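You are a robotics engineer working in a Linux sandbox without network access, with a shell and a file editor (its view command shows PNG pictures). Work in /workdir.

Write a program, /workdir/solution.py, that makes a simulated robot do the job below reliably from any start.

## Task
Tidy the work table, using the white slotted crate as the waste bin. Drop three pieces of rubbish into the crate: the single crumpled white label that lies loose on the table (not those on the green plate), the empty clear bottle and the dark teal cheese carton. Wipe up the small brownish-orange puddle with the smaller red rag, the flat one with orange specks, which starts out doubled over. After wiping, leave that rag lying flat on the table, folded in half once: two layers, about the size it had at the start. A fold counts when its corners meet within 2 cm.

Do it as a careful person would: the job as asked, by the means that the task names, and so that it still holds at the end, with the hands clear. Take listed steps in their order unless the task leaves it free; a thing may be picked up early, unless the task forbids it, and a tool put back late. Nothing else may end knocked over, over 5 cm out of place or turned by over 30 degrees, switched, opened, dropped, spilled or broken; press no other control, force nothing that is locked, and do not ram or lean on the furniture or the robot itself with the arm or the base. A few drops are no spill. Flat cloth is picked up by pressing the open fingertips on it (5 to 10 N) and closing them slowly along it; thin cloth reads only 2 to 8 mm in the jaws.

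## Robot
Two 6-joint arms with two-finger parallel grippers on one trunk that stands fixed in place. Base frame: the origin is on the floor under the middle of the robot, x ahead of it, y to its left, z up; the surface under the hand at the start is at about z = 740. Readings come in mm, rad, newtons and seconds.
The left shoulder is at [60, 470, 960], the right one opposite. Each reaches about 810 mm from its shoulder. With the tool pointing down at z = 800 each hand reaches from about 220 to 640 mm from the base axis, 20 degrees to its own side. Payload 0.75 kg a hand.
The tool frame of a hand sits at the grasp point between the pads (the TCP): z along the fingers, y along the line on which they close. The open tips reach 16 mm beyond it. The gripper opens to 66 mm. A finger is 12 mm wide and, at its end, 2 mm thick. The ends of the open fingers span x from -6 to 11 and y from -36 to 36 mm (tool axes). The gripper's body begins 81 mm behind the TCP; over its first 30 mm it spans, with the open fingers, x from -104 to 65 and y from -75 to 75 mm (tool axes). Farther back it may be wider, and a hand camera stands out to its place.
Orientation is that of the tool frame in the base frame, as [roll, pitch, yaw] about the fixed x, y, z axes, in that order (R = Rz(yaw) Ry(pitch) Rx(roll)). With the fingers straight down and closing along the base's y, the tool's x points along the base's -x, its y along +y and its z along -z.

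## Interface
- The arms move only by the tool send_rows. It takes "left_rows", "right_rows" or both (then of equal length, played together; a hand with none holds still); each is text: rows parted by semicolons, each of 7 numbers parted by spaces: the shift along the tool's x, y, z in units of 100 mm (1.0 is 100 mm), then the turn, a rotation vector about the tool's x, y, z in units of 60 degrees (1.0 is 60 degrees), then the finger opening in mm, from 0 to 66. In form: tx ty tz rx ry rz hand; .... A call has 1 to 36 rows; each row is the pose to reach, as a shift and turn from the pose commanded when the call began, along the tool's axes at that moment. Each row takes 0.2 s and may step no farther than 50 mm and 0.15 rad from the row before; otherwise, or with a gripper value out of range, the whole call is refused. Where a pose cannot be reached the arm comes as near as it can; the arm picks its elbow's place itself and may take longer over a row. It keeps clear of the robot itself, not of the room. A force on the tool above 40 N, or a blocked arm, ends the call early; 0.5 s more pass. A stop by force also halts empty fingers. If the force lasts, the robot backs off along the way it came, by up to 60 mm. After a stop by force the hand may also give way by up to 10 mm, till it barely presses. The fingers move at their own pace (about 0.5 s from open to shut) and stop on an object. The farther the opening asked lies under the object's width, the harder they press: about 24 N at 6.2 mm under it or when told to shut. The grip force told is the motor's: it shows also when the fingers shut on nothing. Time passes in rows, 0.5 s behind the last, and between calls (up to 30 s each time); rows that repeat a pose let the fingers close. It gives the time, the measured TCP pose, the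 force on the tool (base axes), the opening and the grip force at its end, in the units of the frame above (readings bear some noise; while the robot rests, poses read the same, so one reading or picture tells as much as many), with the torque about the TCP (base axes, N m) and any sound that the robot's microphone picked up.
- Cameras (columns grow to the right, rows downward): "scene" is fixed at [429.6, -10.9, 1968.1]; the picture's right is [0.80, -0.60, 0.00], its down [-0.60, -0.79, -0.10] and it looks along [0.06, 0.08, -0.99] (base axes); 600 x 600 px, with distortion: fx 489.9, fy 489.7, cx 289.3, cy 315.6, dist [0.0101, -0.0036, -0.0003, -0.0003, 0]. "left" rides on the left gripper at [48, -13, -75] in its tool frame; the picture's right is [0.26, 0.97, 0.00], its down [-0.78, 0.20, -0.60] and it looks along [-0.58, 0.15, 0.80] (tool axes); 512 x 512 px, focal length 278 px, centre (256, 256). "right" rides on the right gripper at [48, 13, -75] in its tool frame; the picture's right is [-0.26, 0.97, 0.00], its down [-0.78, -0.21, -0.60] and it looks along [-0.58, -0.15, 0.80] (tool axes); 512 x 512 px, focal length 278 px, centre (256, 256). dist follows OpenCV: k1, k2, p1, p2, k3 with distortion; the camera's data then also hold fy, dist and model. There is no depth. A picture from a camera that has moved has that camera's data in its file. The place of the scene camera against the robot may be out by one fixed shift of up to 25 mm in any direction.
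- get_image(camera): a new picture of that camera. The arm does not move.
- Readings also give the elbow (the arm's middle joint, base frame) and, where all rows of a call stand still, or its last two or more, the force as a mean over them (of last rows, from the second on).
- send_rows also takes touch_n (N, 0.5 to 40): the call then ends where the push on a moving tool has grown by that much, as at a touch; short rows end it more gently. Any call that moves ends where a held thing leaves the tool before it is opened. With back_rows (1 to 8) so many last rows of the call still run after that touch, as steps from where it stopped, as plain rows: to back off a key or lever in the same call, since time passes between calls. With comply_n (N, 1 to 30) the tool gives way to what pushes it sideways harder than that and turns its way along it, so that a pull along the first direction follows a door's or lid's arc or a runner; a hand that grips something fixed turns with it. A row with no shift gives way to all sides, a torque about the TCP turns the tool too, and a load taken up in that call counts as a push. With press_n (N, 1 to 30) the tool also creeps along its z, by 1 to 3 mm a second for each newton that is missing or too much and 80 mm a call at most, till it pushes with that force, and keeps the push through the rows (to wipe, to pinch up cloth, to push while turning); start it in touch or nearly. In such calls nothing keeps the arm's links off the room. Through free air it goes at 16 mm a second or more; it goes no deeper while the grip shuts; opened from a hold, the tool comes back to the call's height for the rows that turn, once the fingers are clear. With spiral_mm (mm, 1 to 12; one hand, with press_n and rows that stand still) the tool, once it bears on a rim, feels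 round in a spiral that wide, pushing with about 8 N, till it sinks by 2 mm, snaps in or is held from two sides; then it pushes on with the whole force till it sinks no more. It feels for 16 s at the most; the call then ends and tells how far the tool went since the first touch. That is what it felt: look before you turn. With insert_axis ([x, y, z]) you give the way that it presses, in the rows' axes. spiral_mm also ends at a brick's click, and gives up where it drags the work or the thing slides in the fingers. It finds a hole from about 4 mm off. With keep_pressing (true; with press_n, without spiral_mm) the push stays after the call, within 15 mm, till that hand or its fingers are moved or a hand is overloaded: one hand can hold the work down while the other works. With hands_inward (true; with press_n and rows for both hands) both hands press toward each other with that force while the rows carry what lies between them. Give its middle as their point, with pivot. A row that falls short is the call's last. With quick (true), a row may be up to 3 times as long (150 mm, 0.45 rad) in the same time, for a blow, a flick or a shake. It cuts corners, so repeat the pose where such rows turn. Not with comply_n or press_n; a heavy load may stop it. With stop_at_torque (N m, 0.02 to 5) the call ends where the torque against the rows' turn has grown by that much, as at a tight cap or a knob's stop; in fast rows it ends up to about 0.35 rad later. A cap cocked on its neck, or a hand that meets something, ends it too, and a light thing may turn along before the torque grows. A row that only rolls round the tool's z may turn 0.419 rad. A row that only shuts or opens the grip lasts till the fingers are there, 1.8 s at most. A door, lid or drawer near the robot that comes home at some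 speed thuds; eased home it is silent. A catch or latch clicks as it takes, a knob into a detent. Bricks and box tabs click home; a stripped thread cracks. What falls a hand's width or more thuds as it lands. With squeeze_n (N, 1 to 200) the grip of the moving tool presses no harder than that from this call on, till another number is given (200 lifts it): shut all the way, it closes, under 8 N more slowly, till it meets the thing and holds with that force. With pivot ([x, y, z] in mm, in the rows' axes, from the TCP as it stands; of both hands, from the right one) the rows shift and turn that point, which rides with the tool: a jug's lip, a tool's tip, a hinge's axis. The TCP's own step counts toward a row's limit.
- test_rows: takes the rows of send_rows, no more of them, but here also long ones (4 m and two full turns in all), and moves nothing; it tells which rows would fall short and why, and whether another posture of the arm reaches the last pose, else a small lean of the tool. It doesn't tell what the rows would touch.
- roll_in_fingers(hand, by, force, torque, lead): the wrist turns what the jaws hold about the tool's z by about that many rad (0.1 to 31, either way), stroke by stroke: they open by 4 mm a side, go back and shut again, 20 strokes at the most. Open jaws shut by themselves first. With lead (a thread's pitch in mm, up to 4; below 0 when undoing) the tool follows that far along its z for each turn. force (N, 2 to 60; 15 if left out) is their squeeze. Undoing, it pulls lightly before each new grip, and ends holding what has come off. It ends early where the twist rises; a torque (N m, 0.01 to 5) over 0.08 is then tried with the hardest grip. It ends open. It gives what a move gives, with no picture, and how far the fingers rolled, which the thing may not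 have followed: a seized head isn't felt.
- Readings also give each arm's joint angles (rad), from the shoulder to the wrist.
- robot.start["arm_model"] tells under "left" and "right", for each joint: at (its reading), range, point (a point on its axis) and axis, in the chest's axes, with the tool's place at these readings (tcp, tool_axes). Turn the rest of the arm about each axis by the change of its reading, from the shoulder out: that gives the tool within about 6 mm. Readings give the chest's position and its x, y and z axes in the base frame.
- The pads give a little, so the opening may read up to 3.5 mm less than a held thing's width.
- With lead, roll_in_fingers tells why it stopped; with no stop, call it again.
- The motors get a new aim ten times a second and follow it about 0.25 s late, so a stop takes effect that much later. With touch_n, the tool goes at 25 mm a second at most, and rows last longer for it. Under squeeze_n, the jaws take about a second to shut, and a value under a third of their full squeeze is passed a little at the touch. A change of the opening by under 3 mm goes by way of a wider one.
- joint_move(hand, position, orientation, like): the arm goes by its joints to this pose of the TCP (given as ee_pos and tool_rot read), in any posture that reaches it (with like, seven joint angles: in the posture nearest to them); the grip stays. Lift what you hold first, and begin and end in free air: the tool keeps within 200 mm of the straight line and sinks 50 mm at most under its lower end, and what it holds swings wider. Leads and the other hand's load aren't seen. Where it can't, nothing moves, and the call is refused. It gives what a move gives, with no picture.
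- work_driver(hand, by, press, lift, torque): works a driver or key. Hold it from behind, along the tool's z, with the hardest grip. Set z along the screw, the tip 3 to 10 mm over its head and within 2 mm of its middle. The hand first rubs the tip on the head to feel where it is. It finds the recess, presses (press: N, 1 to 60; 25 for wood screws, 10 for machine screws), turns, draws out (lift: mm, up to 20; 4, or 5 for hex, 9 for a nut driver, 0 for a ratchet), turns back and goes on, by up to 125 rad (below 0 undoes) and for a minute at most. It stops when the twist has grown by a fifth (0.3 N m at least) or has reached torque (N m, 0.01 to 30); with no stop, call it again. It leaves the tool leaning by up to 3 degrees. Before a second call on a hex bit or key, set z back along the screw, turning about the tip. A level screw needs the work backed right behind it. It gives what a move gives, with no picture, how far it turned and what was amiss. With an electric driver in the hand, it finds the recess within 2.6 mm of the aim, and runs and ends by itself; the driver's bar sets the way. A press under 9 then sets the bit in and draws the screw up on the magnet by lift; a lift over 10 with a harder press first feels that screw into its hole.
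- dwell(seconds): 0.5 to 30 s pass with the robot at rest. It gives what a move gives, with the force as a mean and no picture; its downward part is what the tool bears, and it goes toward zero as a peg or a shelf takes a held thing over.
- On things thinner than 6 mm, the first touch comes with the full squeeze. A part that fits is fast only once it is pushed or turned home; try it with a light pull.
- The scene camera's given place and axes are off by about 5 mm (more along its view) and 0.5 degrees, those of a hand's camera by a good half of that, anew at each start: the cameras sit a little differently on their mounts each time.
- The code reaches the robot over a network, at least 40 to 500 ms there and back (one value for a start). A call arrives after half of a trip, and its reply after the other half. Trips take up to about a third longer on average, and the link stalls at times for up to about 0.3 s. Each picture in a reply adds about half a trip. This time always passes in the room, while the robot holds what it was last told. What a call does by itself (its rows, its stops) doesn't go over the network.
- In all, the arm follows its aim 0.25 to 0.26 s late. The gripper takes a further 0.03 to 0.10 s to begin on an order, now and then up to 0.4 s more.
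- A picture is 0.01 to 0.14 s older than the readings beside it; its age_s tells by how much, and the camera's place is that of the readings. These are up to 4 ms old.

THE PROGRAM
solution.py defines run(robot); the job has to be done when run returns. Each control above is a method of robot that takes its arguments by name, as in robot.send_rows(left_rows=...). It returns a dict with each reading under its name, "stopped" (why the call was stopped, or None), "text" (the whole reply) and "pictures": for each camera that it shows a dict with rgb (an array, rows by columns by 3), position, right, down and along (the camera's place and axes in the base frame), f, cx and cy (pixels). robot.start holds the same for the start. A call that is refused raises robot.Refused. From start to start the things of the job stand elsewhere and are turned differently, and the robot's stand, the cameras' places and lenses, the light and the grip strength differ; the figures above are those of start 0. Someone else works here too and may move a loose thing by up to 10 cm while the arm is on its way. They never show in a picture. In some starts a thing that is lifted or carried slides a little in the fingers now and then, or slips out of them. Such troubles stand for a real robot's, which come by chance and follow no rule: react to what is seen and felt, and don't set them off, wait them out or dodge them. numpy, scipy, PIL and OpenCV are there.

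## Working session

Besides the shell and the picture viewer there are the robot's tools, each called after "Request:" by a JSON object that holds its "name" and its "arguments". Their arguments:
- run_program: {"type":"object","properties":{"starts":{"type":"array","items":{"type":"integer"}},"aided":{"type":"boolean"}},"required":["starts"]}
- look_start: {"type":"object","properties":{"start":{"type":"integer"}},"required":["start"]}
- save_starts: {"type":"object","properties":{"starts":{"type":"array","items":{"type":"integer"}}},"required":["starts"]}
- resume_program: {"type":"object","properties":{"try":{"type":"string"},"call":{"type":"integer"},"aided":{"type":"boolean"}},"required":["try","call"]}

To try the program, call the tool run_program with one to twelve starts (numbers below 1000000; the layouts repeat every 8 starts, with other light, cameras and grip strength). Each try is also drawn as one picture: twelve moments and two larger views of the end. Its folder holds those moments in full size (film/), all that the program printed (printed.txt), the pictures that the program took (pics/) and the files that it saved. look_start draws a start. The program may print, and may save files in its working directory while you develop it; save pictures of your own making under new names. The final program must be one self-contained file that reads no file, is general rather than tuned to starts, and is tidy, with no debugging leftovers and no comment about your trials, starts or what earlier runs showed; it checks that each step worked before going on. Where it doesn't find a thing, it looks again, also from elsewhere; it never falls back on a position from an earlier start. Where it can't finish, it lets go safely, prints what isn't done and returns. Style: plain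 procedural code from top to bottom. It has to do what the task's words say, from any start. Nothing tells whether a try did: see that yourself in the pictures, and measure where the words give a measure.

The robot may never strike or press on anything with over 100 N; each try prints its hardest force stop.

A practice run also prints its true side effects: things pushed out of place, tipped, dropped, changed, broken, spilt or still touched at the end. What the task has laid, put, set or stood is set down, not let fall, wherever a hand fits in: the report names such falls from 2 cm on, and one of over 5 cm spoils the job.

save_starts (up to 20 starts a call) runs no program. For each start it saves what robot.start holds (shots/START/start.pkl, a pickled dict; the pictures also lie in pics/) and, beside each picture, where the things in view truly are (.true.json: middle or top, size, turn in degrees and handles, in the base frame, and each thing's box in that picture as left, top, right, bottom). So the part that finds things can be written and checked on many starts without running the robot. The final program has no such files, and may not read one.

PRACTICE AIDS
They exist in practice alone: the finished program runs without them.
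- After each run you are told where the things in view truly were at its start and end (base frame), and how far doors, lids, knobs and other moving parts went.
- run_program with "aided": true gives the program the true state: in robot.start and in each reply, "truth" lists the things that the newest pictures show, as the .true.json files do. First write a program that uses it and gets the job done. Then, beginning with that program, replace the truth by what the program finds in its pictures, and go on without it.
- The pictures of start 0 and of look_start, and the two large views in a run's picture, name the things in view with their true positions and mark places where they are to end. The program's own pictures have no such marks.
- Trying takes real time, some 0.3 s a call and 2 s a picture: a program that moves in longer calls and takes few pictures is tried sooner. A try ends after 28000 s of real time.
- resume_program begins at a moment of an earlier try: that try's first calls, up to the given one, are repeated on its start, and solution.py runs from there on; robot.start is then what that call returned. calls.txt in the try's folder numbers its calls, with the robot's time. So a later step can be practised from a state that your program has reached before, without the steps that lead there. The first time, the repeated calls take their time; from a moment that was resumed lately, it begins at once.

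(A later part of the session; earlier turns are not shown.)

```bash
cd /workdir && cat p_things.py p_rag.py
```

```text
# ---------------------------------------------------------------- crate and rubbish

def beyond(points, middle, angle, sides):
    """How far the points lie outside a rectangle; negative inside."""
    offset = np.asarray(points)[..., :2] - middle
    return np.maximum(abs(offset @ heading(angle)) - sides[0] / 2, abs(offset @ heading(angle + 90)) - sides[1] / 2)


def find_crate(view, middle, half):
    """The crate, by its rim: a thin rectangle that is a little bluer than all round it."""
    grid = plot(middle, np.add(half, 280), 3.0)
    colours = blur(from_above(view, grid, CRATE_TOP), 1)
    blue = (colours[..., 2] - colours[..., :2].mean(axis=-1)) / (colours.mean(axis=-1) + 0.1)
    blue = np.where(colours.min(axis=-1) > 0.3, blue, -0.05).clip(-0.05, 0.1)
    ridge = cv2.morphologyEx(np.float32(blue), cv2.MORPH_TOPHAT, disc(5)).clip(0, 0.025) / 0.025
    best = {'score': 0}
    for angle in np.arange(0, 180, 1.5):
        outside = beyond(plot(np.zeros(2), 300, 3.0), 0, angle, CRATE)
        rim, border = (outside > -14) & (outside < 0), (outside > 2) & (outside < 16)
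        score = cv2.filter2D(ridge, -1, np.float32(rim / rim.sum() - border / border.sum()),
                             borderType=cv2.BORDER_CONSTANT)
        if score.max() > best['score']:
            best = {'score': score.max(), 'middle': grid.reshape(-1, 2)[score.argmax()], 'angle': angle}
    return best if best['score'] > 0.16 else None


def find_hub(view, middle):
    """The yellowish boss in the middle of the crate's floor."""
    grid = plot(middle, 90, 1.0)
    colours = blur(from_above(view, grid, CRATE_FLOOR), 1.5)
    if not np.isfinite(colours).any():
        return None
    for patch in patches(tan(colours) > np.nanmedian(tan(colours)) + 0.06, grid):
        if 13 < patch['short'] and patch['long'] < 32 and bare(colours)[surround(patch, 1.0, 6, 20)].mean() > 0.6:
            return patch['middle']
    return None


def print_shade(colours):
    return tan(colours).clip(-0.2, 0.6)


def find_carton(view, middle, half):
    """Teal and orange boxes of the carton's size, on whichever face they lie; the best fit first."""
    step, grid = search_grid(middle, half)
    found = []
    for long, short, height in CARTON_FACES:
        colours = from_above(view, grid, TABLE + height)
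        red, green, blue = np.moveaxis(colours, -1, 0)
        teal = (np.minimum(green, blue) - red > 0.1 * green + 0.015) & (abs(blue - green) < 0.3 * green) & (green < 0.6)
        orange = (tan(colours) > 0.35) & (green > 0.42 * red) & (red > green) & (red > 0.45)
        table, flat = bare(colours), height < 40
        boxes = patches(grown(grown(binary_fill_holes(grown(teal | orange, 4 / step)), -9 / step), 5 / step), grid)
        if flat and view['camera'] == 'scene':      # from afar the glossy teal turns grey, but the stripe shows
            boxes += patches(grown(grown(orange, -2), 2), grid)
        for patch in (patch for patch in boxes if 0.55 < patch['long'] / long < 1.25 and patch['short'] < 85):
            misfit = abs(patch['long'] / long - 1) + abs(patch['short'] / short - 1)
            alone = table[surround(patch, step, 8, 40)].mean()
            if (flat and (misfit < 0.75 and teal[patch['mask']].mean() > 0.15 or view['camera'] == 'scene' and alone > 0.3)
                    or misfit < 0.25 and alone > 0.55):
                found.append(dict(patch, z=TABLE + height, sides=(long, short), misfit=misfit + 0.1 * (not flat)))
    return sorted(found, key=lambda patch: patch['misfit'])


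def black_patches(view, middle, half, z, radius):
    """Black things at height z that stand alone and are wider than twice the radius, in any light."""
    step, grid = search_grid(middle, half)
    colours = from_above(view, grid, z)
    for limit in (0.3, 0.42, 0.52):
        black = (colours.max(axis=-1) < limit) & (np.ptp(colours, axis=-1) < 0.09)
        for patch in patches(grown(grown(black, -radius / step), radius / step), grid):
            if patch['long'] < 75 and np.isfinite(colours[surround(patch, step, 0, 2)]).all():
                if black[surround(patch, step, 8, 30)].mean() < 0.1:
                    yield patch


def upright_caps(view, middle, half):
    """The caps of standing bottles. A slanting view adds a cap's side, on the near side of its top."""
    for patch in black_patches(view, middle, half, BOTTLE_TOP, 7):
        sight = np.r_[patch['middle'], BOTTLE_TOP] - stance(view)[0]
        away, beside = heading(bearing(sight)), heading(bearing(sight) + 90)
        along, across = patch['outline'] @ away, patch['outline'] @ beside
        size = np.ptp(across)
        if 26 < size < 42 and -7 < np.ptp(along) - size < 7 + 22 * length(sight[:2]) / abs(sight[2]):
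            top = (along.max() - size / 2) * away + (across.min() + size / 2) * beside
            yield dict(patch, middle=top, z=BOTTLE_TOP, lying=False)


def lying_caps(view, middle, half):
    """The caps of bottles that lie on the table, with the heading from the cap to the body."""
    for patch in black_patches(view, middle, half, BOTTLE_AXIS, 5):
        if 26 < patch['long'] < 42 and 13 < patch['short'] < 32:
            grid = plot(patch['middle'], 160, 1.5)
            shade = from_above(view, grid, BOTTLE_AXIS).mean(axis=-1)
            detail = np.nan_to_num(abs(blur(shade, 0.7) - blur(shade, 3))).clip(0, 0.03)
            angles = patch['angle'] + np.r_[60:121:3, 240:301:3]
            body = [detail[beyond(grid, patch['middle'] + 80 * heading(angle), angle, (120, 50)) < 0].mean()
                    for angle in angles]
            if max(body) > 0.008:
                yield dict(patch, angle=angles[np.argmax(body)], z=BOTTLE_AXIS, lying=True)


def find_bottle(view, middle, half):
    """Bottles that have no coloured drink in them, by their black caps."""
    found = []
    for cap in (*upright_caps(view, middle, half), *lying_caps(view, middle, half)):
        if cap['lying']:
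            body = from_above(view, plot(cap['middle'] + 80 * heading(cap['angle']), (60, 20), 4, cap['angle']), cap['z'])
        else:
            body = np.concatenate([from_above(view, plot(cap['middle'], 20, 3), TABLE + z) for z in (15, 50, 85, 110)])
        body = body[(body.max(axis=-1) > 0.45) | (np.ptp(body, axis=-1) > 0.12)]
        if len(body) > 30 and np.mean(np.ptp(body, axis=-1) > 0.17) < 0.3:
            found.append(cap)
    return found


def find_label(view, middle, half):
    """Scraps of printed paper that lie alone on the smooth table, whose white is a little pinker."""
    grid = plot(middle, half, 1.0)
    colours = blur(from_above(view, grid, TABLE + 3), 0.6)
    bright = colours.mean(axis=-1) + 0.05
    pale = grown((np.ptp(colours, axis=-1) < 0.13) & (blur(bright, 1) > 0.33), -3)
    if view['camera'] == 'scene' or not pale.any():
        return []
    shade = np.where(pale, np.log(bright), np.nan)
    detail = blur(abs(blur(shade, 0.7) - blur(shade, 2.5)), 2)
    green = (colours[..., 1] - (colours[..., 0] + colours[..., 2]) / 2) / bright
    plate = grid[grown(green > 0.25, -3) & (colours[..., 1] > 0.35)]
    green = np.where(pale, blur(green, 1.5), np.median(green[pale]))
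    green -= cv2.medianBlur(np.uint8(np.clip(128 + 2000 * green, 0, 255)), 91) / 2000 - 0.064
    found = []
    masks = pale & (green > 0.008) | (detail > 0.022), pale & (detail > 0.02)       # shadows are greenish too
    for patch in (patch for mask in masks for patch in patches(grown(grown(grown(mask, 2), -5), 3), grid)):
        inside = patch['mask']
        if not (150 < patch['area'] < 2400 and patch['long'] < 60 and patch['short'] > 11 and pale[inside].mean() > 0.9):
            continue
        ring = detail[surround(patch, 1.0, 7, 22) & np.isfinite(bright)]
        busy, quiet = np.nanmean(detail[inside]), np.sum(ring < 0.009) / (len(ring) + 400)
        alone = quiet > 0.45 and np.isfinite(bright[surround(patch, 1.0, 0, 4)]).all()
        on_plate = np.sum(np.linalg.norm(plate - patch['middle'], axis=1) < 125) > 100
        if busy > 0.008 and green[inside].mean() > 0.004 and alone and not on_plate:
            found.append(dict(patch, z=TABLE + 3, score=min(busy, 0.02) * quiet * np.sqrt(patch['area'])))
    return sorted(found, key=lambda patch: -patch['score'])


def label_shift(label, view):
    """How far the label's print is in a closer view from where it was seen; None if the place is bare."""
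    old, new = (np.log(from_above(source, plot(label['middle'], 56, 0.5), label['z']).mean(axis=-1) + 0.05)
                for source in (label['view'], view))
    old, new = (np.nan_to_num(blur(shade, 2.5) - blur(shade, 7)).clip(-0.06, 0.06) for shade in (old, new))
    _, score, _, where = cv2.minMaxLoc(cv2.matchTemplate(new, old[64:-64, 64:-64], cv2.TM_CCOEFF_NORMED))
    if score > 0.6:
        return 0.5 * np.array(where) - 32
    return np.zeros(2) if new[90:-90, 90:-90].std() > 0.5 * old[90:-90, 90:-90].std() else None


# ---------------------------------------------------------------- wiping and folding

def cloth_shade(colours):
    return redness(colours).clip(0.25, 1) - 0.25


def specks(colours):
    share = colours[..., 1] / (colours[..., 0] + 0.05)
    cloth = grown(grown(grown(redness(colours) > 0.4, 9), -9), -3)
    return blur(np.where(cloth, (share - np.median(share[cloth]) - 0.04).clip(0, 0.15), 0) if cloth.any() else cloth, 2.5)


def silhouette(colours):
    return blur(grown(grown(redness(colours) > 0.4, 9), -9), 2)


def in_rag(rag, points):
    """Places as distances along the fold and from it."""
    return (points - rag['origin']) @ np.array([rag['along'], rag['across']]).T


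def fold_marks(rag):
    """The near and far corners of both layers, and a handle for each on the upper layer's edge."""
    middle = rag['origin'] + rag['long'] / 2 * rag['along'] + 65 * rag['across']
    edge = flap_edge(rag['view'], plot(middle, (rag['long'] / 2 + 8, 45), 0.5, rag['angle']))
    outline, traced = in_rag(rag, rag['outline']), in_rag(rag, edge)
    share = traced[:, 0] / rag['long']
    near, far = traced[abs(share - 0.13) < 0.06], traced[share > 0.8]
    handles = [edge[abs(share - wanted) < 0.03] for wanted in HANDLES]
    if min(map(len, [near, far, *handles])) < 2:
        raise Trouble('the upper layer of the rag does not show')
    under = [outline[np.argmax(outline @ [-1, 0.8])] + [1, -1], outline[np.argmax(outline @ [1, 0.8])] + [2, 0]]
    over = [near[np.argmax(near @ [-0.42, 1])] - [4, 7], far[np.argmax(far @ [1, 1])] - [0, 3]]     # less the shadow
    under, over = (rag['origin'] + corners @ np.array([rag['along'], rag['across']]) for corners in (under, over))
    slopes = [np.clip(wrap(bearing(part[-1] - part[0]) - rag['angle']), -20, 20) for part in handles]
    return {'under': under, 'over': over, 'handles': [part.mean(axis=0) for part in handles],
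            'headings': rag['angle'] + np.array(slopes), 'edge': traced}


def follow(rag, marks, view, feature, band, spot, radius, guess, turns, reach=36):
    """Where a piece of the rag round `spot` is in a later view, and how far it has turned.

    The piece is cut to a band of distances beyond the upper layer's edge.
    """
    image = feature(from_above(view, plot(guess, radius + reach, 1.0, rag['angle']), rag['z']))
    unlikely = 0.15 / radius * np.linalg.norm(plot(np.zeros(2), reach + 0.5, 1.0) + 0.5, axis=-1)
    best = (-1, guess, 0)
    for turn in turns:
        piece = plot(spot, radius, 1.0, rag['angle'] - turn)
        along, across = np.moveaxis(in_rag(rag, piece), -1, 0)
        over_edge = across - np.interp(along, *marks['edge'].T)
        mask = (over_edge > band[0]) & (over_edge < band[1]) & (across > 8)
        mask = np.float32(mask & (np.linalg.norm(piece - spot, axis=-1) < radius))
        template = feature(from_above(rag['view'], piece, rag['z']))
        fit = cv2.matchTemplate(image, template, cv2.TM_CCOEFF_NORMED, mask=mask)
        _, score, _, (column, row) = cv2.minMaxLoc(np.nan_to_num(fit, posinf=0, neginf=0).clip(-1, 1) - unlikely)
        if score > best[0]:
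            best = (score, guess + (column - reach) * rag['along'] - (row - reach) * rag['across'], turn)
    return best[1:]


def carried(points, old, new, turn):
    return new + (np.array(points) - old) @ turning([0, 0, turn])[:2, :2].T


def marks_now(rag, marks, latest):
    """The marks, followed into a later view: the lower layer by its outline, the upper one by its specks.

    Each layer is matched as a whole first, and then piece by piece, since it bends.
    """
    view, middle, flap = latest['view'], marks['under'].mean(axis=0), marks['over'].mean(axis=0)
    guess = middle + latest['centre'] - rag['centre']
    at, turn = follow(rag, marks, view, silhouette, (-12, 99), middle, 125, guess, np.arange(-30, 30.1, 1.5))
    pieces = zip(((-40, 99), (26, 99)), marks['under'], (50, 105), carried(marks['under'], middle, at, turn))
    under = [follow(rag, marks, view, silhouette, *piece, turn + np.arange(-12, 13, 2), 20)[0] for piece in pieces]
    guess = carried(flap, middle, at, turn) + 8 * rag['across']
    at, turn = follow(rag, marks, view, specks, (-99, 1), flap, 110, guess, turn + np.arange(-20, 11, 2))
    spots = [*marks['over'], *marks['handles']]
    places, turns = zip(*(follow(rag, marks, view, specks, (-99, 1), spot, 52, guess, turn + np.arange(-15, 16, 3))
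                          for spot, guess in zip(spots, carried(spots, flap, at, turn))))
    return {'under': np.array(under), 'over': np.array(places[:2]), 'handles': places[2:],
            'headings': marks['headings'] + turns[2:]}


def land(hand, view, spot, pose, opening, force, within):
    """Press the fingertips on the rag, checking from close by that they are at the spot."""
    go_above(hand, pose, 65, opening)
    come_down(hand, pose, 24, 4)
    shift = drift(view, look(hand), spot, TABLE + 3, cloth_shade)
    creep = 2.5 * heading(outward(hand, spot))      # the soft arm slips outwards as it comes to bear
    for _ in range(3):
        if shift is None or length(shift) > 32:
            break
        come_down(hand, shifted(pose, shift - creep), 18)
        press(hand, force)
        now = drift(view, look(hand), spot, TABLE + 3, cloth_shade)
        if now is None:
            break
        miss = pose[:2, 3] + now - place(hand)[:2]
        if length(miss @ pose[:2, :2] * [0.5, 1]) < within:
            return True
        shift = shift + miss
        rise(hand, 25, step=10)
    go_clear(hand)
    return False


def still_wet(hand, puddle):
    """What is left of the puddle; None if the table is clean there."""
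    view = watch(hand, puddle['middle'], TABLE, 290)
    grid = plot(puddle['middle'], puddle['long'] / 2 + 30, 0.75)
    colours = blur(from_above(view, grid), 1)
    table = np.isfinite(colours[..., 0]) & ~grown(redness(colours) > 0.25, 8)
    wet = grown(grown(table & (tan(colours) > np.percentile(tan(colours)[table], 30) + 0.07), -2), 2)
    return dict(puddle, middle=grid[wet].mean(axis=0)) if wet.sum() * 0.75 ** 2 > 40 else None


def wipe_puddle():
    """Press on the rag and draw it flat, broadside on, right over the puddle."""
    hand = 'right'
    rag = seek(hand, find_rag)
    if rag is None:
        raise Trouble('the small rag was not found')
    calibrate(hand, rag, find_rag, cloth_shade, 20, slope=0.015)        # it is thicker at the fold
    puddle = seek(hand, find_puddle)
    if puddle is None:
        raise Trouble('the puddle was not found')
    for _ in range(5):
        rag = KNOWN['rag'] = seek(hand, find_rag, rag)
        if rag is None:
            raise Trouble('the small rag was not found')
        centre = rag['centre']
        broadside = bearing(puddle['middle'] - centre) - wrap(bearing(puddle['middle'] - centre) - rag['angle'] + 90, 180)
        way = heading(broadside + np.clip(wrap(bearing(puddle['middle'] - centre) - broadside) * 0.75, -30, 30))
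        offsets = rag['outline'] - centre
        lane = offsets[abs(offsets @ heading(bearing(way) + 90)) < 20] @ way
        spot = centre + min(36, lane.max() - 20) * way
        stroke = way * ((puddle['middle'] - centre) @ way - lane.min() + puddle['long'] / 2)
        yaw = outward(hand, spot) + wrap(rag['angle'] + 90 - outward(hand, spot), 180)
        pose, opening = best_grip(hand, 'rag', np.r_[spot, TABLE], TIP, [(yaw, 24, 0)])
        if not land(hand, rag['view'], spot, pose, opening, 4, 6):
            continue
        goal = place(hand)[:2] + stroke
        for _ in range(3):
            if nudge(hand, goal - place(hand)[:2], step=10, press_n=4):
                break
            press(hand, 4)
        go_clear(hand)
        rag = KNOWN['rag'] = dict(rag, middle=rag['middle'] + stroke)
        puddle = still_wet(hand, puddle)
        if puddle is None:
            return
    raise Trouble('some of the puddle is left')


def pull_upper_layer(hand, view, handle, angle, pull, roll):
    """Pinch the free edge of the upper layer and draw it along just over the lower one.

    One finger presses on the layer and pushes its edge against the other, which `roll` lifts a little.
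    Returns how many layers the pinch held, or None if the fingers could not be set on the edge.
    """
    outwards = heading(angle - 90)
    yaw = outward(hand, handle) + wrap(angle - outward(hand, handle), 180)
    poses = (tips_on(handle, TABLE, yaw, roll * outwards + lean * heading(yaw)) for lean in range(0, 40, 4))
    pose = next((pose for pose in poses if can_reach(hand, pose, 10)), None)
    if pose is None or not land(hand, view, handle, pose, 20, 3, 3):
        return None
    shut(hand, 3)
    layers = 0 if not holds(hand) or STATE['reply'][hand + '_grip_force'] < 4 else 1 if width(hand) < 1.75 else 2
    if layers == 1:
        goal = place(hand) + np.r_[pull, 6]
        rise(hand, 2, step=5)
        for _ in range(9):
            miss = goal - place(hand)
            if length(miss[:2]) < 2 or not holds(hand):
                break
            nudge(hand, 0.6 * miss[:2], 0.5 * miss[2], step=4)
        layers = int(holds(hand))
    nudge(hand, grip=20 if layers else 8, rows=5)
    go_clear(hand)
    return layers


def fold_rag():
    """Bring the corners of the upper layer onto those of the lower one."""
    hand, roll, fresh = 'right', 5.5, list(range(len(HANDLES)))
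    rag = latest = seek(hand, find_rag, KNOWN.get('rag'))
    if rag is None:
        raise Trouble('the small rag was not found')
    marks = now = fold_marks(rag)
    for attempt in range(12):
        near, far = now['under'] - now['over']
        if length(near) < 18.5 and length(far) < 17:
            return
        if not fresh:
            break
        which = fresh[0] if length(near) > 17 else max(fresh, key=HANDLES.__getitem__)
        gap = near + (far - near) * (HANDLES[which] - 0.13) / 0.83
        pull = 0.52 * (gap @ rag['along']) * rag['along'] + 0.85 * (gap @ rag['across']) * rag['across']
        layers = pull_upper_layer(hand, latest['view'], now['handles'][which], now['headings'][which], pull, roll)
        latest = seek(hand, find_rag, latest)
        if latest is None:
            raise Trouble('the small rag was not found again')
        now = marks_now(rag, marks, latest)
        if layers:                      # pinched again at its crease, the cloth comes up with both layers
            fresh.remove(which)
            roll += 2 * (layers - 1)
        elif layers == 0:               # the edge went under the outer finger
            roll -= 2
    raise Trouble(f'the corners of the rag are {length(near):.0f} and {length(far):.0f} mm apart')


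# ---------------------------------------------------------------- the job

def let_go(hand):
    """Put down what the hand holds, and take the hand out of the way."""
    if holds(hand) and STATE[hand]['grip'] < 1:
        for _ in range(4):
            height = place(hand)[2]
            press(hand, 4)
            if place(hand)[2] > height - 10:
                break
        nudge(hand, grip=OPEN, rows=10)
    go_clear(hand)
    swing(hand, rest_pose(hand), OPEN)


def run(robot):
    begin(robot)
    steps = (('getting ready', 'left', survey),
             ('binning the label', 'left', lambda: bin_rubbish('label', find_label, take_label)),
             ('binning the bottle', 'left', lambda: bin_rubbish('bottle', find_bottle, take_bottle)),
             ('binning the carton', 'left', lambda: bin_rubbish('carton', find_carton, take_carton)),
             ('parking the left arm', 'left', lambda: park('left')),
             ('wiping up the puddle', 'right', wipe_puddle),
             ('folding the rag', 'right', fold_rag),
             ('parking the right arm', 'right', lambda: park('right')))
    for what, hand, step in steps:
        try:
            step()
        except (Trouble, robot.Refused, ValueError, cv2.error) as trouble:
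            print(f'Not done: {what}: {trouble}')
            try:
                let_go(hand)
            except robot.Refused as refusal:
                print(f'Not done: all that comes after, since the {hand} arm cannot be moved clear: {refusal}')
                return
```

```bash
cd /workdir && cat p_job.py; cat dbg.py; cat mk.sh ed.py
```

```text
# ---------------------------------------------------------------- searching

def travel(hand, goal, grip=None):
    """Go to a pose through free air."""
    if goal is None:
        raise Trouble('the place is out of reach')
    if not any(swing(hand, goal, grip) for _ in range(3)):
        raise Trouble(f'the {hand} arm is held up')


def rest_pose(hand):
    side = 1 if hand == 'left' else -1
    return pose_at([310, 540 * side], 1020, 15 * side)


def park(hand):
    travel(hand, rest_pose(hand))


def watch(hand, xy, z, height, angle=None):
    """Look at a place from above, with a line of heading `angle` across the picture."""
    yaw = outward(hand, xy) if angle is None else across_picture(hand, xy, angle)
    pose = watch_pose(hand, xy, z, height, yaw)
    if pose is None:
        pose = watch_pose(hand, xy, z, height, outward(hand, xy))
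    travel(hand, pose, OPEN)
    return look(hand)


def wide_views(hand):
    """The scene camera's view with the arm out of the way, then the hand's views from across the table."""
    park(hand)
    yield look('scene')
    side = 1 if hand == 'left' else -1
    for x, y in ((300, 240), (300, -20), (420, -20), (420, 240), (540, 240), (520, 20), (220, 150), (380, 480)):
        yield watch(hand, np.array([x, y * side]), TABLE, 385, 90)


def off_crate(things):
    crate = KNOWN.get('crate')
    return [thing for thing in things if not crate or beyond(thing['middle'], crate['middle'], crate['angle'], CRATE) > 0]


def seek(hand, finder, hint=None):
    """Find a thing on the table and look at it from straight above; None if it is nowhere."""
    tried = []
    for view in itertools.chain([None] if hint else [], wide_views(hand)):
        for guess in [hint] if view is None else off_crate(finder(view, WORK_MIDDLE, WORK_HALF)):
            if any(length(guess['middle'] - spot) < 20 for spot in tried):
                continue
            for _ in range(3):
                height = max(TABLE + 295 - guess['z'], 215)
                angle = guess['angle'] if guess['long'] > 65 else None
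                if watch_pose(hand, guess['middle'], guess['z'], height, outward(hand, guess['middle'])) is None:
                    break
                close = watch(hand, guess['middle'], guess['z'], height, angle)
                found = off_crate(finder(close, guess['middle'], 130 + guess['long'] / 2))
                if not found:
                    break
                if length(found[0]['middle'] - guess['middle']) < 30:
                    return dict(found[0], view=close)
                guess = found[0]
            if view is not None:
                tried.append(guess['middle'])
    return None


def calibrate(hand, thing, finder, shade, border, slope=0):
    """Learn the camera's mount and the hand's tilt from two views of a flat thing."""
    for offset, camera_z in ((55, TABLE + 295), (45, TABLE + 330)):
        spots = [thing['middle'] + side * heading(thing['angle']) for side in (-offset, offset)]
        views = [watch(hand, spot, thing['z'], camera_z - thing['z'], thing['angle']) for spot in spots]
        find_fingertips(views[-1])
        if level(hand, views, thing, finder, shade, border, slope):
            return


def watch_crate(middle):
    """Look at the crate's floor, most of all at the near half. None if it is out of reach."""
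    out = outward('left', middle)
    spot = middle - 70 * heading(out)
    return None if watch_pose('left', spot, CRATE_FLOOR, 360, out) is None else watch('left', spot, CRATE_FLOOR, 360)


def locate_crate():
    """Find the crate's rim, then make sure of its middle from close by."""
    for view in wide_views('left'):
        crate = find_crate(view, CRATE_AREA_MIDDLE, CRATE_AREA_HALF)
        close = crate and watch_crate(crate['middle'])
        hub = find_hub(close, crate['middle']) if close else None
        if hub is not None:
            KNOWN['crate'] = dict(crate, middle=hub, view=close, in_scene=crate if view['camera'] == 'scene' else None)
            return
    raise Trouble('the crate was not found')


def crate_has_gained():
    """Whether something new darkens the crate's floor since it was last looked at."""
    crate = KNOWN['crate']
    before, crate['view'] = crate['view'], watch_crate(crate['middle']) or crate['view']
    grid = plot(crate['middle'], np.divide(CRATE_INSIDE, 2) - 8, 1.0, crate['angle'])
    shades = np.log([from_above(view, grid, CRATE_FLOOR).mean(axis=-1) + 0.05 for view in (before, crate['view'])])
    shades[:, np.isnan(shades).any(axis=0)] = np.nan
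    old, new = (np.nan_to_num(blur(shade, 2) - blur(shade, 25)) for shade in shades)
    return np.sum(new < cv2.erode(old, disc(4)) - 0.08) > 150


def crate_has_moved():
    """Whether the scene camera shows the crate elsewhere than before; if so, follow it."""
    crate = KNOWN['crate']
    old = crate['in_scene']
    new = old and find_crate(look('scene'), old['middle'], 130)
    if not new or new['score'] < 0.6 * old['score']:
        return False
    shift = new['middle'] - old['middle']
    if length(shift) < 14 and abs(wrap(new['angle'] - old['angle'], 180)) < 5:
        return False
    crate.update(middle=crate['middle'] + shift, angle=new['angle'], in_scene=new)
    KNOWN['binned'] = [(spot + shift, top) for spot, top in KNOWN['binned']]
    return True


# ---------------------------------------------------------------- room for the hand

def fence(middle, angle, sides, heights, margin):
    """Points round a rectangle at these heights: rows of x, y, z and the distance to keep."""
    corners = [middle + (a * sides[0] * heading(angle) + b * sides[1] * heading(angle + 90)) / 2
               for a, b in ((1, 1), (-1, 1), (-1, -1), (1, -1), (1, 1))]
    ring = np.concatenate([np.linspace(a, b, int(length(b - a) / 10) + 2) for a, b in zip(corners, corners[1:])])
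    return np.concatenate([np.c_[ring, np.tile([z, margin], (len(ring), 1))] for z in heights])


def column(xy, top, margin):
    return np.array([[*xy, z, margin] for z in np.arange(top, TABLE, -15)])


def crate_walls(margin):
    crate = KNOWN['crate']
    rings = [(CRATE, CRATE_TOP)] + [(np.add(CRATE_INSIDE, 16 - depth / 9), CRATE_TOP - depth) for depth in range(0, 130, 15)]
    return np.concatenate([fence(crate['middle'], crate['angle'], sides, [z], margin) for sides, z in rings])


def obstacles(but):
    """What the hand has to keep clear of while it takes one thing."""
    parts = [np.array([[STAND_EDGE, y, z, 15] for y in range(-600, 600, 20) for z in (770, 800, 833)])]
    if 'crate' in KNOWN:
        parts.append(crate_walls(20))
    carton, bottle = (KNOWN.get(name) if name != but else None for name in ('carton', 'bottle'))
    if carton:
        parts.append(fence(carton['middle'], carton['angle'], carton['sides'], np.arange(carton['z'], TABLE, -20), 7))
    if bottle and bottle['lying']:
        parts.append(fence(*lying_body(bottle), [TABLE + 20, TABLE + 45], 7))
    elif bottle:
        parts.append(np.r_[column(bottle['middle'], BOTTLE_TOP - 17, 35), column(bottle['middle'], BOTTLE_TOP - 55, 43)])
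    return parts


def lying_body(bottle):
    return bottle['middle'] + 70 * heading(bottle['angle']), bottle['angle'], (158, 50)


def clearance(pose, opening, points, load=None):
    """The room that the gripper, and what it holds, has beyond the distance to keep from the points."""
    half = opening / 2
    boxes = [((-8, -half - 5, -10), (11, half + 5, TIP)), ((-22, -half - 24, -45), (18, half + 24, -10)),
             ((-40, -half - 42, -75), (27, half + 42, -45)), ((-104, -75, -111), (65, 75, -75)),
             ((-22, -24, -230), (20, 24, -111))]
    if load is not None:
        boxes.append((load.min(axis=0), load.max(axis=0)))
    low, high = np.array(boxes).transpose(1, 0, 2)[:, :, None]
    local = (points[:, :3] - pose[:3, 3]) @ pose[:3, :3]
    return (np.maximum(low - local, local - high).max(axis=2) - points[:, 3]).min()


def best_grip(hand, name, point, depth, choices):
    """Of the choices (yaw, opening, cost), the most upright grip that is in reach and has room."""
    others = [points[np.linalg.norm(points[:, :2] - point[:2], axis=1) < 260] for points in obstacles(name)]
    options = [(cost + abs(lean) + 4 * abs(roll), yaw, opening, lean, roll) for yaw, opening, cost in choices
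               for lean in range(-36, 37, 4) for roll in (0, -6, 6, -12, 12)]
    best = (np.inf, None, None)
    for cost, yaw, opening, lean, roll in sorted(options):
        if cost >= best[0]:
            break
        pose = pose_at(point, point[2], yaw, lean * heading(yaw) + roll * heading(yaw + 90))
        pose[:3, 3] -= depth * pose[:3, 2]
        short = [0] + [max(0, -clearance(pose, opening, points)) for points in others if len(points)]
        cost += 4 * sum(short)
        if max(short) < 12 and cost < best[0] and all(can_reach(hand, shifted(pose, z=up), 10) for up in (0, 100)):
            best = (cost, pose, opening)
    if best[1] is None:
        raise Trouble(f'there is no room to take the {name}')
    return best[1:]


def raised(hand, pose, angle):
    """The pose with the whole arm swung up about the shoulder."""
    shoulder = STATE[hand]['shoulder']
    turn = turning(np.r_[angle * heading(outward(hand, pose[:2, 3]) - 90), 0])
    return make_pose(shoulder + turn @ (pose[:3, 3] - shoulder), turn @ pose[:3, :3])


def lowest(pose, load):
    return pose[2, 3] + (load @ pose[2, :3]).min()


def below(pose, load):
    return (pose[:3, 3] + pose[:3, :3] @ load.mean(axis=0))[:2]


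def pose_in_crate(hand, load, drops):
    """A pose that holds the load low over the crate's floor, clear of the walls and of what lies there.

    Each of the drops is a height over the floor, the least room for it, and its cost.
    """
    crate = KNOWN['crate']
    points = np.concatenate([crate_walls(0)] + [column(spot, top - 30, 30) for spot, top in KNOWN['binned']])
    best = (-np.inf, None)
    for spot in plot(crate['middle'], np.divide(CRATE, 2) - 75, 16, crate['angle']).reshape(-1, 2):
        yaw = outward(hand, spot)
        leaning = [(lean, pose_at(spot, 0, yaw, lean * heading(yaw))) for lean in range(0, 55, 3)]
        for height, needed, cost in drops:
            poses = ((lean, shifted(pose, z=CRATE_FLOOR + height - lowest(pose, load))) for lean, pose in leaning)
            lean, pose = next((option for option in poses if can_reach(hand, option[1], 3)), (0, None))
            if pose is not None:
                near = points[np.linalg.norm(points[:, :2] - (pose[:2, 3] - 90 * pose[:2, 2]), axis=1) < 230]
                room = min(clearance(raised(hand, pose, up), 50, near, load) for up in (0, 3, 6, 10)) if len(near) else 99
                apart = sum(min(length(below(pose, load) - other), 130) for other, _ in KNOWN['binned'])
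                score = min(room, 30) + 2 * min(room, 8) + 0.35 * (apart - lean) - cost
                if room > needed and score > best[0]:
                    best = (score, pose)
    if best[1] is None:
        raise Trouble('the crate is out of reach')
    return best[1]


# ---------------------------------------------------------------- taking and binning

def holds(hand):
    return 0.15 < width(hand) < OPEN - 3


def go_above(hand, pose, height, grip=None):
    """Go to a place over the pose, passing above all that stands on the table."""
    over = shifted(pose, z=max(height, SAFE - pose[2, 3]))
    travel(hand, over if can_reach(hand, over, 0) else raised(hand, shifted(pose, z=40), 13), grip)


def go_clear(hand, load=None):
    """Lift the hand, and its load, above all that stands on the table."""
    rise(hand, 25, step=12)
    pose = aim(hand)
    tips = np.array([[0, 0, TIP]]) if load is None else load
    while lowest(pose, tips) < SAFE - TIP:
        higher = shifted(pose, z=20)
        pose = higher if can_reach(hand, higher, 4) else raised(hand, pose, 2)
    return slide(hand, pose, step=25)


def shut(hand, force):
    """Close the fingertips slowly along what they press on."""
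    for _ in range(4):
        if nudge(hand, grip=0, rows=8, hold=3, press_n=force):
            return
        STATE[hand]['grip'] = width(hand)
        press(hand, force)


def box_points(pose, middle, angle, sides, top):
    """The corners of a thing that stands on the table, in the axes of the hand that grips it."""
    corners = fence(middle, angle, sides, [TABLE, top], 0)[:, :3]
    return (corners - pose[:3, 3]) @ pose[:3, :3]


def take_label(hand, label):
    """Press the open fingertips down on either side of the label and pinch it up."""
    choices = []
    for yaw in label['angle'] + np.arange(0, 360, 15):
        span = np.ptp(label['outline'] @ heading(yaw + 90))
        choices.append((yaw, np.clip(span + 6, 40, 62), 0.6 * max(0, span - 42)))
    pose, opening = best_grip(hand, 'label', np.r_[label['middle'], TABLE], TIP, choices)
    go_above(hand, pose, 120, OPEN)
    come_down(hand, pose, 55, 5)
    shift = label_shift(label, look(hand))
    if shift is None:
        return None
    nudge(hand, grip=opening, z=30)
    if not come_down(hand, shifted(pose, shift), 24, 2.5):
        return None
    press(hand, 6)
    if place(hand)[2] > pose[2, 3] + 14:
        return None
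    shut(hand, 6)
    return np.array([[x, y, z] for x in (-12, 12) for y in (-10, 10) for z in (0, TIP)])


def take_bottle(hand, bottle):
    """Grip the bottle by its cap, or by its body where it lies with the cap close to the crate."""
    out, crate = outward(hand, bottle['middle']), KNOWN['crate']
    if bottle['lying']:
        spots = [bottle['middle'] + along * heading(bottle['angle']) for along in (2, 60, 110)]
        spot = max(spots, key=lambda spot: min(beyond(spot, crate['middle'], crate['angle'], CRATE), 80))
        point, hover = np.r_[spot, BOTTLE_AXIS], 72
        choices = [(yaw, OPEN, abs(wrap(yaw - out)) / 20) for yaw in (bottle['angle'], bottle['angle'] + 180)]
    else:
        point, hover = np.r_[bottle['middle'], BOTTLE_TOP - 12], 62
        choices = [(out + turn, OPEN, abs(turn) / 10) for turn in range(-90, 91, 30)]
    pose, _ = best_grip(hand, 'bottle', point, 0, choices)
    go_above(hand, pose, 110, OPEN)
    come_down(hand, pose, hover, 5)
    caps = (lying_caps if bottle['lying'] else upright_caps)(look(hand), bottle['middle'], 90)
    shifts = [cap['middle'] - bottle['middle'] for cap in caps if length(cap['middle'] - bottle['middle']) < 25]
    if not shifts:
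        return None
    shift = np.median(shifts, axis=0)
    pose = shifted(pose, shift)
    if not (come_down(hand, pose, hover - 30, 3) and lower(hand, pose)):
        return None
    nudge(hand, grip=0, rows=5, hold=3)
    gripped = shifted(measured(hand), -shift)
    if bottle['lying']:     # it may swing down in the fingers
        return np.r_[box_points(gripped, *lying_body(bottle), TABLE + 48), [[0, 0, 150]]]
    return box_points(gripped, bottle['middle'], out, (50, 50), BOTTLE_TOP)


def take_carton(hand, carton):
    """Grip the carton across its width."""
    out, depth = outward(hand, carton['middle']), min(carton['z'] - TABLE - 9, 36)
    choices = [(yaw, OPEN, abs(wrap(yaw - out)) / 20) for yaw in (carton['angle'], carton['angle'] + 180)]
    pose, _ = best_grip(hand, 'carton', np.r_[carton['middle'], carton['z'] - depth], TIP, choices)
    go_above(hand, pose, 140, OPEN)
    come_down(hand, pose, depth + 32, 4)
    shift = drift(carton['view'], look(hand), carton['middle'], carton['z'], print_shade)
    if shift is None:
        return None
    pose = shifted(pose, shift)
    if not (come_down(hand, pose, depth + 16, 1.5) and lower(hand, pose)):
        return None
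    nudge(hand, grip=0, rows=4, hold=3)
    return box_points(measured(hand), carton['middle'] + shift, carton['angle'], carton['sides'], carton['z'])


def lower(hand, pose):
    """Go straight down to the pose's height. False if the fingers land on something."""
    for _ in range(3):
        miss = pose[2, 3] - place(hand)[2]
        if miss > -4:
            return True
        if not nudge(hand, z=miss, step=10) or aim(hand)[2, 3] < place(hand)[2] - 26:
            break
    return place(hand)[2] < pose[2, 3] + 7


def put_in_crate(hand, name, load):
    """Carry the load over the crate, lower it and let go. False if it is lost on the way.

    Crushed paper springs away when it falls, and may be too thin to feel: it is always laid on the floor.
    """
    paper = name == 'label'
    drops = (((0, -14, 0), (20, -5, 30), (160, 5, 90)) if paper else
             ((25, 20, 0), (60, 18, 4), (100, 14, 9), (165, 8, 17)))
    for tries_left in (2, 1, 0):
        if not (paper or holds(hand)):
            return False
        pose = pose_in_crate(hand, load, drops)
        path = [shifted(pose, z=16 if paper else 0)]
        while lowest(path[0], load) < SAFE - TIP:
            path.insert(0, raised(hand, path[0], 1.5))
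        travel(hand, path[0])
        if tries_left and (crate_has_moved() or not (paper or holds(hand))):
            continue
        if play(hand, path) or not tries_left or place(hand)[2] < path[-1][2, 3] + 40:
            break
        slide(hand, path[0], step=20)
    arrived = holds(hand)
    if paper:
        press(hand, 3)
    STATE[hand]['grip'] = min(width(hand), 56)
    nudge(hand, grip=30 if paper else OPEN, rows=8, hold=1)
    nudge(hand, grip=48 if paper else OPEN, rows=3)
    KNOWN['binned'].append((below(pose, load), BOTTLE_TOP + 6 if name == 'bottle' else TABLE + 45))
    for _ in range(2):
        slide(hand, path[max(0, len(path) - 2)], step=10)
        if play(hand, path[::-1]):
            break
    return arrived


def bin_rubbish(name, finder, take):
    """Take one piece of rubbish to the crate; if it is missed or lost, look for it again."""
    hand, in_crate = 'left', False
    if 'crate' not in KNOWN:
        locate_crate()
    for _ in range(7):
        thing = KNOWN[name] = seek(hand, finder, KNOWN.get(name))
        if thing is None and in_crate:
            return
        if thing is None:
            raise Trouble(f'the {name} is neither on the table nor to be seen in the crate')
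        load = take(hand, thing)
        if load is None or not holds(hand):
            rise(hand, 2, step=5)
            nudge(hand, grip=max(STATE[hand]['grip'], 40), rows=8)
            go_clear(hand)
            continue
        go_clear(hand, load)
        arrived = put_in_crate(hand, name, load)
        in_crate = crate_has_gained()
        if arrived and in_crate:
            KNOWN[name] = None
            return
    raise Trouble(f'the {name} could not be carried to the crate')


def survey():
    """Set up the left hand's camera, and find the crate and the things round the label."""
    park('right')
    carton = seek('left', find_carton)
    if carton:
        calibrate('left', carton, find_carton, print_shade, -6)
    locate_crate()
    find_fingertips(KNOWN['crate']['view'])
    KNOWN['carton'] = seek('left', find_carton, carton)
    KNOWN['bottle'] = seek('left', find_bottle)


import pickle, time as _t
np.set_printoptions(suppress=True,precision=1,linewidth=200)
LOG=[]; TR={}; NOTE=[]
class Spy:
    def __init__(s,r): s.r=r; s.start=r.start; s.Refused=r.Refused; s.note(r.start,'start',{})
    def note(s,r,n,k):
        TR.update({t['name']:t for t in r.get('truth',[])})
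        LOG.append(dict(r,call=n,args=k,arms={h:{q:np.copy(STATE[h][q]) for q in('aim','twist','mount','lag')} for h in('left','right') if h in STATE and 'aim' in STATE[h]}))
        if r.get('stopped') or 'out of reach' in r.get('text',''): NOTE.append('  ! %d %s'%(len(LOG)-1,str(r.get('stopped') or 'out of reach')[:90]))
    def __getattr__(s,n):
        def f(**k):
            r=getattr(s.r,n)(**k); s.note(r,n,k); return r
        return f
def _brief(x):
    if isinstance(x,dict) and 'over' in x: return 'seen %s'%np.linalg.norm(x['over']-x['under'],axis=1).round()
    if isinstance(x,dict): return '{%s}'%' '.join('%s=%s'%(k,np.round(x[k],1)) for k in('middle','long','short','angle','z') if k in x)
    if isinstance(x,np.ndarray): return ('P%s z%s'%(x[:3,3].round(),(x[:3,2]*100).round()) if x.shape==(4,4) else str(x.round(1)) if x.size<5 else 'arr')
    if isinstance(x,tuple): return ' '.join(map(_brief,x))
    return getattr(x,'__name__',str(x))[:20]
def _true(n):
    t=TR.get(n); return '' if t is None else str(np.array(t['centre']).astype(int))
def _gaps():
    t=TR.get('small rag')
    if not t: return ''
    C=np.array(t['own_corners']); u=heading(bearing(C[3]-C[0])+11); F=np.array([u,[u[1],-u[0]]]).T
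    return 'TRUE %s = %s top %d open %s'%(((C[[1,2]]-C[[0,3]])[:,:2]@F).ravel().round(),np.linalg.norm(C[[1,2]]-C[[0,3]],axis=1).round(),t['top_z'],t['lies_open'])
def _trace(name,extra=lambda a:''):
    f=globals()[name]
    def g(*a,**k):
        r=f(*a,**k); NOTE.append('%d t%.0f %s(%s) -> %s %s'%(len(LOG)-1,STATE['reply']['t'],name,' '.join(_brief(x) for x in a[:2] if not isinstance(x,(dict,np.ndarray))),_brief(r),extra(a))); return r
    g.__name__=name; globals()[name]=g
_N={'find_label':'crumpled label','find_bottle':'empty bottle','find_carton':'cheese carton','find_rag':'small rag','label':'crumpled label','bottle':'empty bottle','carton':'cheese carton'}
_trace('seek',lambda a:_true(_N.get(a[1].__name__)))
_trace('calibrate',lambda a:'%s %s'%(Rotation.from_matrix(STATE[a[0]]['twist']).as_rotvec(degrees=True),STATE[a[0]]['mount']))
_trace('locate_crate',lambda a:_brief(KNOWN['crate'])+_true('slotted crate'))
for _n in('best_grip','label_shift','drift','pose_in_crate','crate_has_moved','crate_has_gained','level','land','still_wet'): _trace(_n)
for _n in('take_label','take_bottle','take_carton','lower','shut'): _trace(_n,lambda a:'at %s w %s g %s'%(place(a[0]),width(a[0]),STATE['reply'][a[0]+'_grip_force']))
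_trace('put_in_crate',lambda a:_true(_N[a[1]]))
for _n in('fold_marks','marks_now','pull_upper_layer'): _trace(_n,lambda a:_gaps())
_run=run
def run(robot):
    try: _run(Spy(robot))
    finally:
        pickle.dump(LOG,open('log.pkl','wb')); open('note.txt','w').write('\n'.join(NOTE)+'\n'); print(_gaps(),'calls',len(LOG),'cpu',int(_t.process_time()))
# ./mk.sh [extra files] -> solution.py
cd /workdir; cat p_motion.py p_vision.py p_things.py p_job.py p_rag.py "$@" > solution.py; python -m pyflakes solution.py 2>/dev/null; python -c "import ast;ast.parse(open('solution.py').read())"
def sub(f,a,b):
    s=open(f).read(); assert s.count(a)==1,(f,a,s.count(a)); open(f,'w').write(s.replace(a,b))
def between(f,a,b,new):
    s=open(f).read(); i=s.index(a); j=s.index(b,i) if b else len(s); open(f,'w').write(s[:i]+new+s[j:])
```

```bash
cd /workdir && cat x_lab.py; cat mkres.py; cat lt.py; ls runs; python lt.py runs/02[2-7]* 2>&1 | tail -40
```

```text
def lab(): t=TR.get('crumpled label'); return 'w%.1f g%d flat%.2f top%d'%(width('left'),STATE['reply']['left_grip_force'],t['lies_open'],t['top_z']-740)
def _run(robot):
    tag=restore(robot); h='left'; out=[tag]
    ok=nudge(h,grip=0,rows=8,hold=3); out+=[ok,lab()]
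    if not ok: nudge(h,grip=0,rows=1,hold=2); out+=[lab()]
    rise(h,25,step=12); out+=[lab()]
    press(h,3); c=np.array(TR['crumpled label']['centre']); STATE[h]['grip']=width(h)
    nudge(h,grip=30,rows=8,hold=1); nudge(h,grip=48,rows=3); rise(h,30); nudge(h,rows=5)
    print(*out,'moved',int(length(TR['crumpled label']['centre']-c)))
# usage: mkres.py body.py run:k [run:k ...] -> solution.py that restores the program's state after call k (picked by the resumed time)
import pickle,sys,os,numpy as np
S={}
for a in sys.argv[2:]:
    run,k=a.split(':'); k=int(k); L=pickle.load(open('runs/'+run+'/log.pkl','rb')); arms={}
    for h in('left','right'):
        arms[h]={q:np.array(v).tolist() for q,v in L[k+1]['arms'][h].items()}
        arms[h]['shoulder']=np.add(L[0]['chest position'],L[0]['arm_model'][h]['point'][1]).tolist()
        g=[float(r['args'][h+'_rows'].split()[-1]) for r in L[:k+1] if h+'_rows' in r['args']]; arms[h]['grip']=g[-1] if g else 66
    S[L[k]['t']]=(a,arms)
head='''

SAVED=%r
def restore(robot):
    tag,arms=SAVED[min(SAVED,key=lambda t:abs(t-robot.start['t']))]
    STATE.update(robot=robot,reply=robot.start,white={}); KNOWN['binned']=[]
    for h,a in arms.items(): STATE[h]=dict({q:np.array(v) for q,v in a.items()},grip=a['grip'],brightest=0)
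    return tag
'''%S
open('/tmp/head.py','w').write(head); os.system('./mk.sh dbg.py /tmp/head.py '+sys.argv[1])
# usage: lt.py run... -> table of label pinches
import pickle,sys,numpy as np
from scipy.spatial.transform import Rotation as R
np.set_printoptions(suppress=True,precision=0,linewidth=200)
for run in sys.argv[1:]:
    L=pickle.load(open(run+'/log.pkl','rb')); T=None; S=[]
    for r in L:
        for t in r.get('truth',[]):
            if t['name']=='crumpled label': T=t
        S.append(T)
    row=lambda r,k:float(r['args'].get('left_rows','99').split(';')[k].split()[-1])
    for i,r in enumerate(L):
        if 'press_n' in r['args'] and row(r,-1)==0 and 30<row(r,0)<66 and S[i-1]:
            j=i; st=[]
            while 'press_n' in L[j]['args'] or L[j]['call']=='get_image':
                if L[j].get('stopped'): st.append('%s@%.0f'%(L[j]['stopped'].split(': ')[1][4:9],L[j]['left_grip_width']))
                j+=1
            k=j
            while k<len(L)-6 and (L[k]['call']=='get_image' or row(L[k],-1)<8): k+=1
            p=L[i-1] if L[i-1]['call']!='get_image' else L[i-2]; A=R.from_euler('xyz',p['left_tool_rot']).as_matrix(); tip=np.array(p['left_ee_pos'])+16*A[:,2]
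            off=(tip-S[i-1]['centre'])[:2]; y=A[:2,1]/np.linalg.norm(A[:2,1])
            print(run[5:].replace('_start',':').ljust(7),'dir %3d lean %2d roll %2d open %d off %3d %3d'%(np.degrees(np.arctan2(y[1],y[0]))%180,np.degrees(np.arcsin(A[2,0])),np.degrees(np.arcsin(A[2,1])),p['left_grip_width'],off@y,off@[y[1],-y[0]]),
              'dt %2d w %.1f g %2d flat %.2f | carry w %.1f g %2d flat %.2f'%(L[j-1]['t']-p['t'],L[j-1]['left_grip_width'],L[j-1]['left_grip_force'],S[j-1]['lies_open'],L[k-1].get('left_grip_width',-1),L[k-1].get('left_grip_force',-1),S[k-1]['lies_open']),
              'moved',int(np.linalg.norm(np.subtract(S[min(k+3,len(L)-1)]['centre'],S[k-1]['centre']))),*st)
002_start0
003_start0
004_start0
004_start16
004_start8
005_start0
006_start0
007_start0
007_start3
007_start8
008_start0
008_start11
008_start3
008_start8
009_start0
010_start0
010_start3
010_start8
010_start9
011_start0
011_start11
011_start12
011_start13
011_start3
011_start4
011_start5
011_start8
012_start0
013_start0
014_start0
014_start3
014_start4
014_start8
015_start0
015_start8
016_start0
016_start1
016_start3
016_start8
017_start0
017_start1
017_start3
017_start5
018_start0
018_start3
018_start5
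018_start8
019_start0
019_start1
019_start3
019_start5
020_start1
020_start8
021_start0
021_start1
021_start3
021_start4
022_start4
022_start5
022_start6
022_start7
023_start18
023_start20
023_start21
023_start24
024_start18
024_start20
024_start21
024_start24
025_start25
025_start27
025_start30
025_start31
026_start31
026_start33
026_start34
026_start35
027_start33
022:4   dir  15 lean  4 roll  1 open 58 off  -3   1 dt  6 w 1.1 g 27 flat 0.44 | carry w 0.7 g 26 flat 0.44 moved 7
022:5   dir 172 lean  1 roll  1 open 55 off   2   9 dt  6 w 0.7 g 33 flat 0.30 | carry w 0.4 g 33 flat 0.30 moved 1571
022:6   dir  26 lean 27 roll  1 open 61 off  -1  -6 dt  3 w 1.3 g 28 flat 0.21 | carry w 1.3 g 28 flat 0.25 moved 12
022:7   dir  26 lean 24 roll  6 open 60 off -13  -7 dt  3 w 1.1 g 24 flat 0.92 | carry w 0.9 g 25 flat 0.39 moved 24
023:18  dir  22 lean 23 roll -2 open 61 off  10 -10 dt  4 w 0.0 g 13 flat 0.99 | carry w 0.0 g 13 flat 0.99 moved 15
023:18  dir  16 lean 31 roll -1 open 60 off  10 -15 dt  4 w 1.8 g 24 flat 0.24 | carry w 1.8 g 23 flat 0.24 moved 23
023:20  dir  14 lean  4 roll  1 open 59 off   0   0 dt 10 w 0.0 g 25 flat 0.48 | carry w 0.0 g 25 flat 0.48 moved 0 held @32
023:20  dir 102 lean  0 roll  0 open 39 off   7   1 dt  8 w 4.8 g  5 flat 0.31 | carry w 1.6 g 33 flat 0.23 moved 2
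023:21  dir 172 lean  1 roll  2 open 55 off   3   9 dt 18 w 0.0 g 17 flat 0.19 | carry w 0.0 g 17 flat 0.19 moved 37 held @14 held @4
023:21  dir 120 lean  2 roll  0 open 41 off   2  -7 dt  3 w 0.0 g 16 flat 0.23 | carry w 0.0 g 16 flat 0.23 moved 0
023:21  dir 120 lean  2 roll  0 open 41 off   3   0 dt  8 w 2.6 g  8 flat 0.10 | carry w 2.0 g  7 flat 0.08 moved 8
023:24  dir 135 lean 15 roll  0 open 55 off   2   6 dt  3 w 1.1 g 32 flat 0.42 | carry w 0.7 g 31 flat 0.39 moved 27
025:25  dir  30 lean 28 roll  1 open 60 off  -5  -7 dt  4 w 0.7 g 23 flat 0.40 | carry w 0.7 g 23 flat 0.40 moved 5
025:27  dir 131 lean 13 roll  2 open 56 off   4   9 dt  3 w 1.5 g 27 flat 0.56 | carry w 1.5 g 27 flat 0.56 moved 14
025:30  dir  26 lean 31 roll  2 open 60 off  -6 -10 dt  4 w 1.5 g 28 flat 0.24 | carry w 1.5 g 29 flat 0.25 moved 16
025:30  dir  29 lean 31 roll  2 open 46 off  -7 -12 dt 14 w 1.5 g  3 flat 0.52 | carry w 1.5 g  2 flat 0.31 moved 504 held @12
025:31  dir 146 lean  0 roll  6 open 58 off  -9   6 dt  8 w 0.0 g 14 flat 0.99 | carry w 0.0 g 14 flat 0.99 moved 1001
026:31  dir   9 lean 29 roll  4 open 57 off -10  -5 dt  4 w 0.8 g 31 flat 0.93 | carry w 0.8 g 31 flat 0.45 moved 21
026:33  dir  26 lean 28 roll  0 open 60 off  -2  -4 dt 16 w 2.4 g  5 flat 0.16 | carry w 1.9 g  2 flat 0.08 moved 1588 held @11
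026:34  dir   8 lean 28 roll -2 open 60 off   9 -16 dt  4 w 1.0 g 30 flat 0.91 | carry w 0.8 g 29 flat 0.76 moved 24
026:35  dir 119 lean 16 roll  2 open 55 off   6   7 dt  4 w 1.5 g 31 flat 0.28 | carry w 1.5 g 30 flat 0.17 moved 5
```

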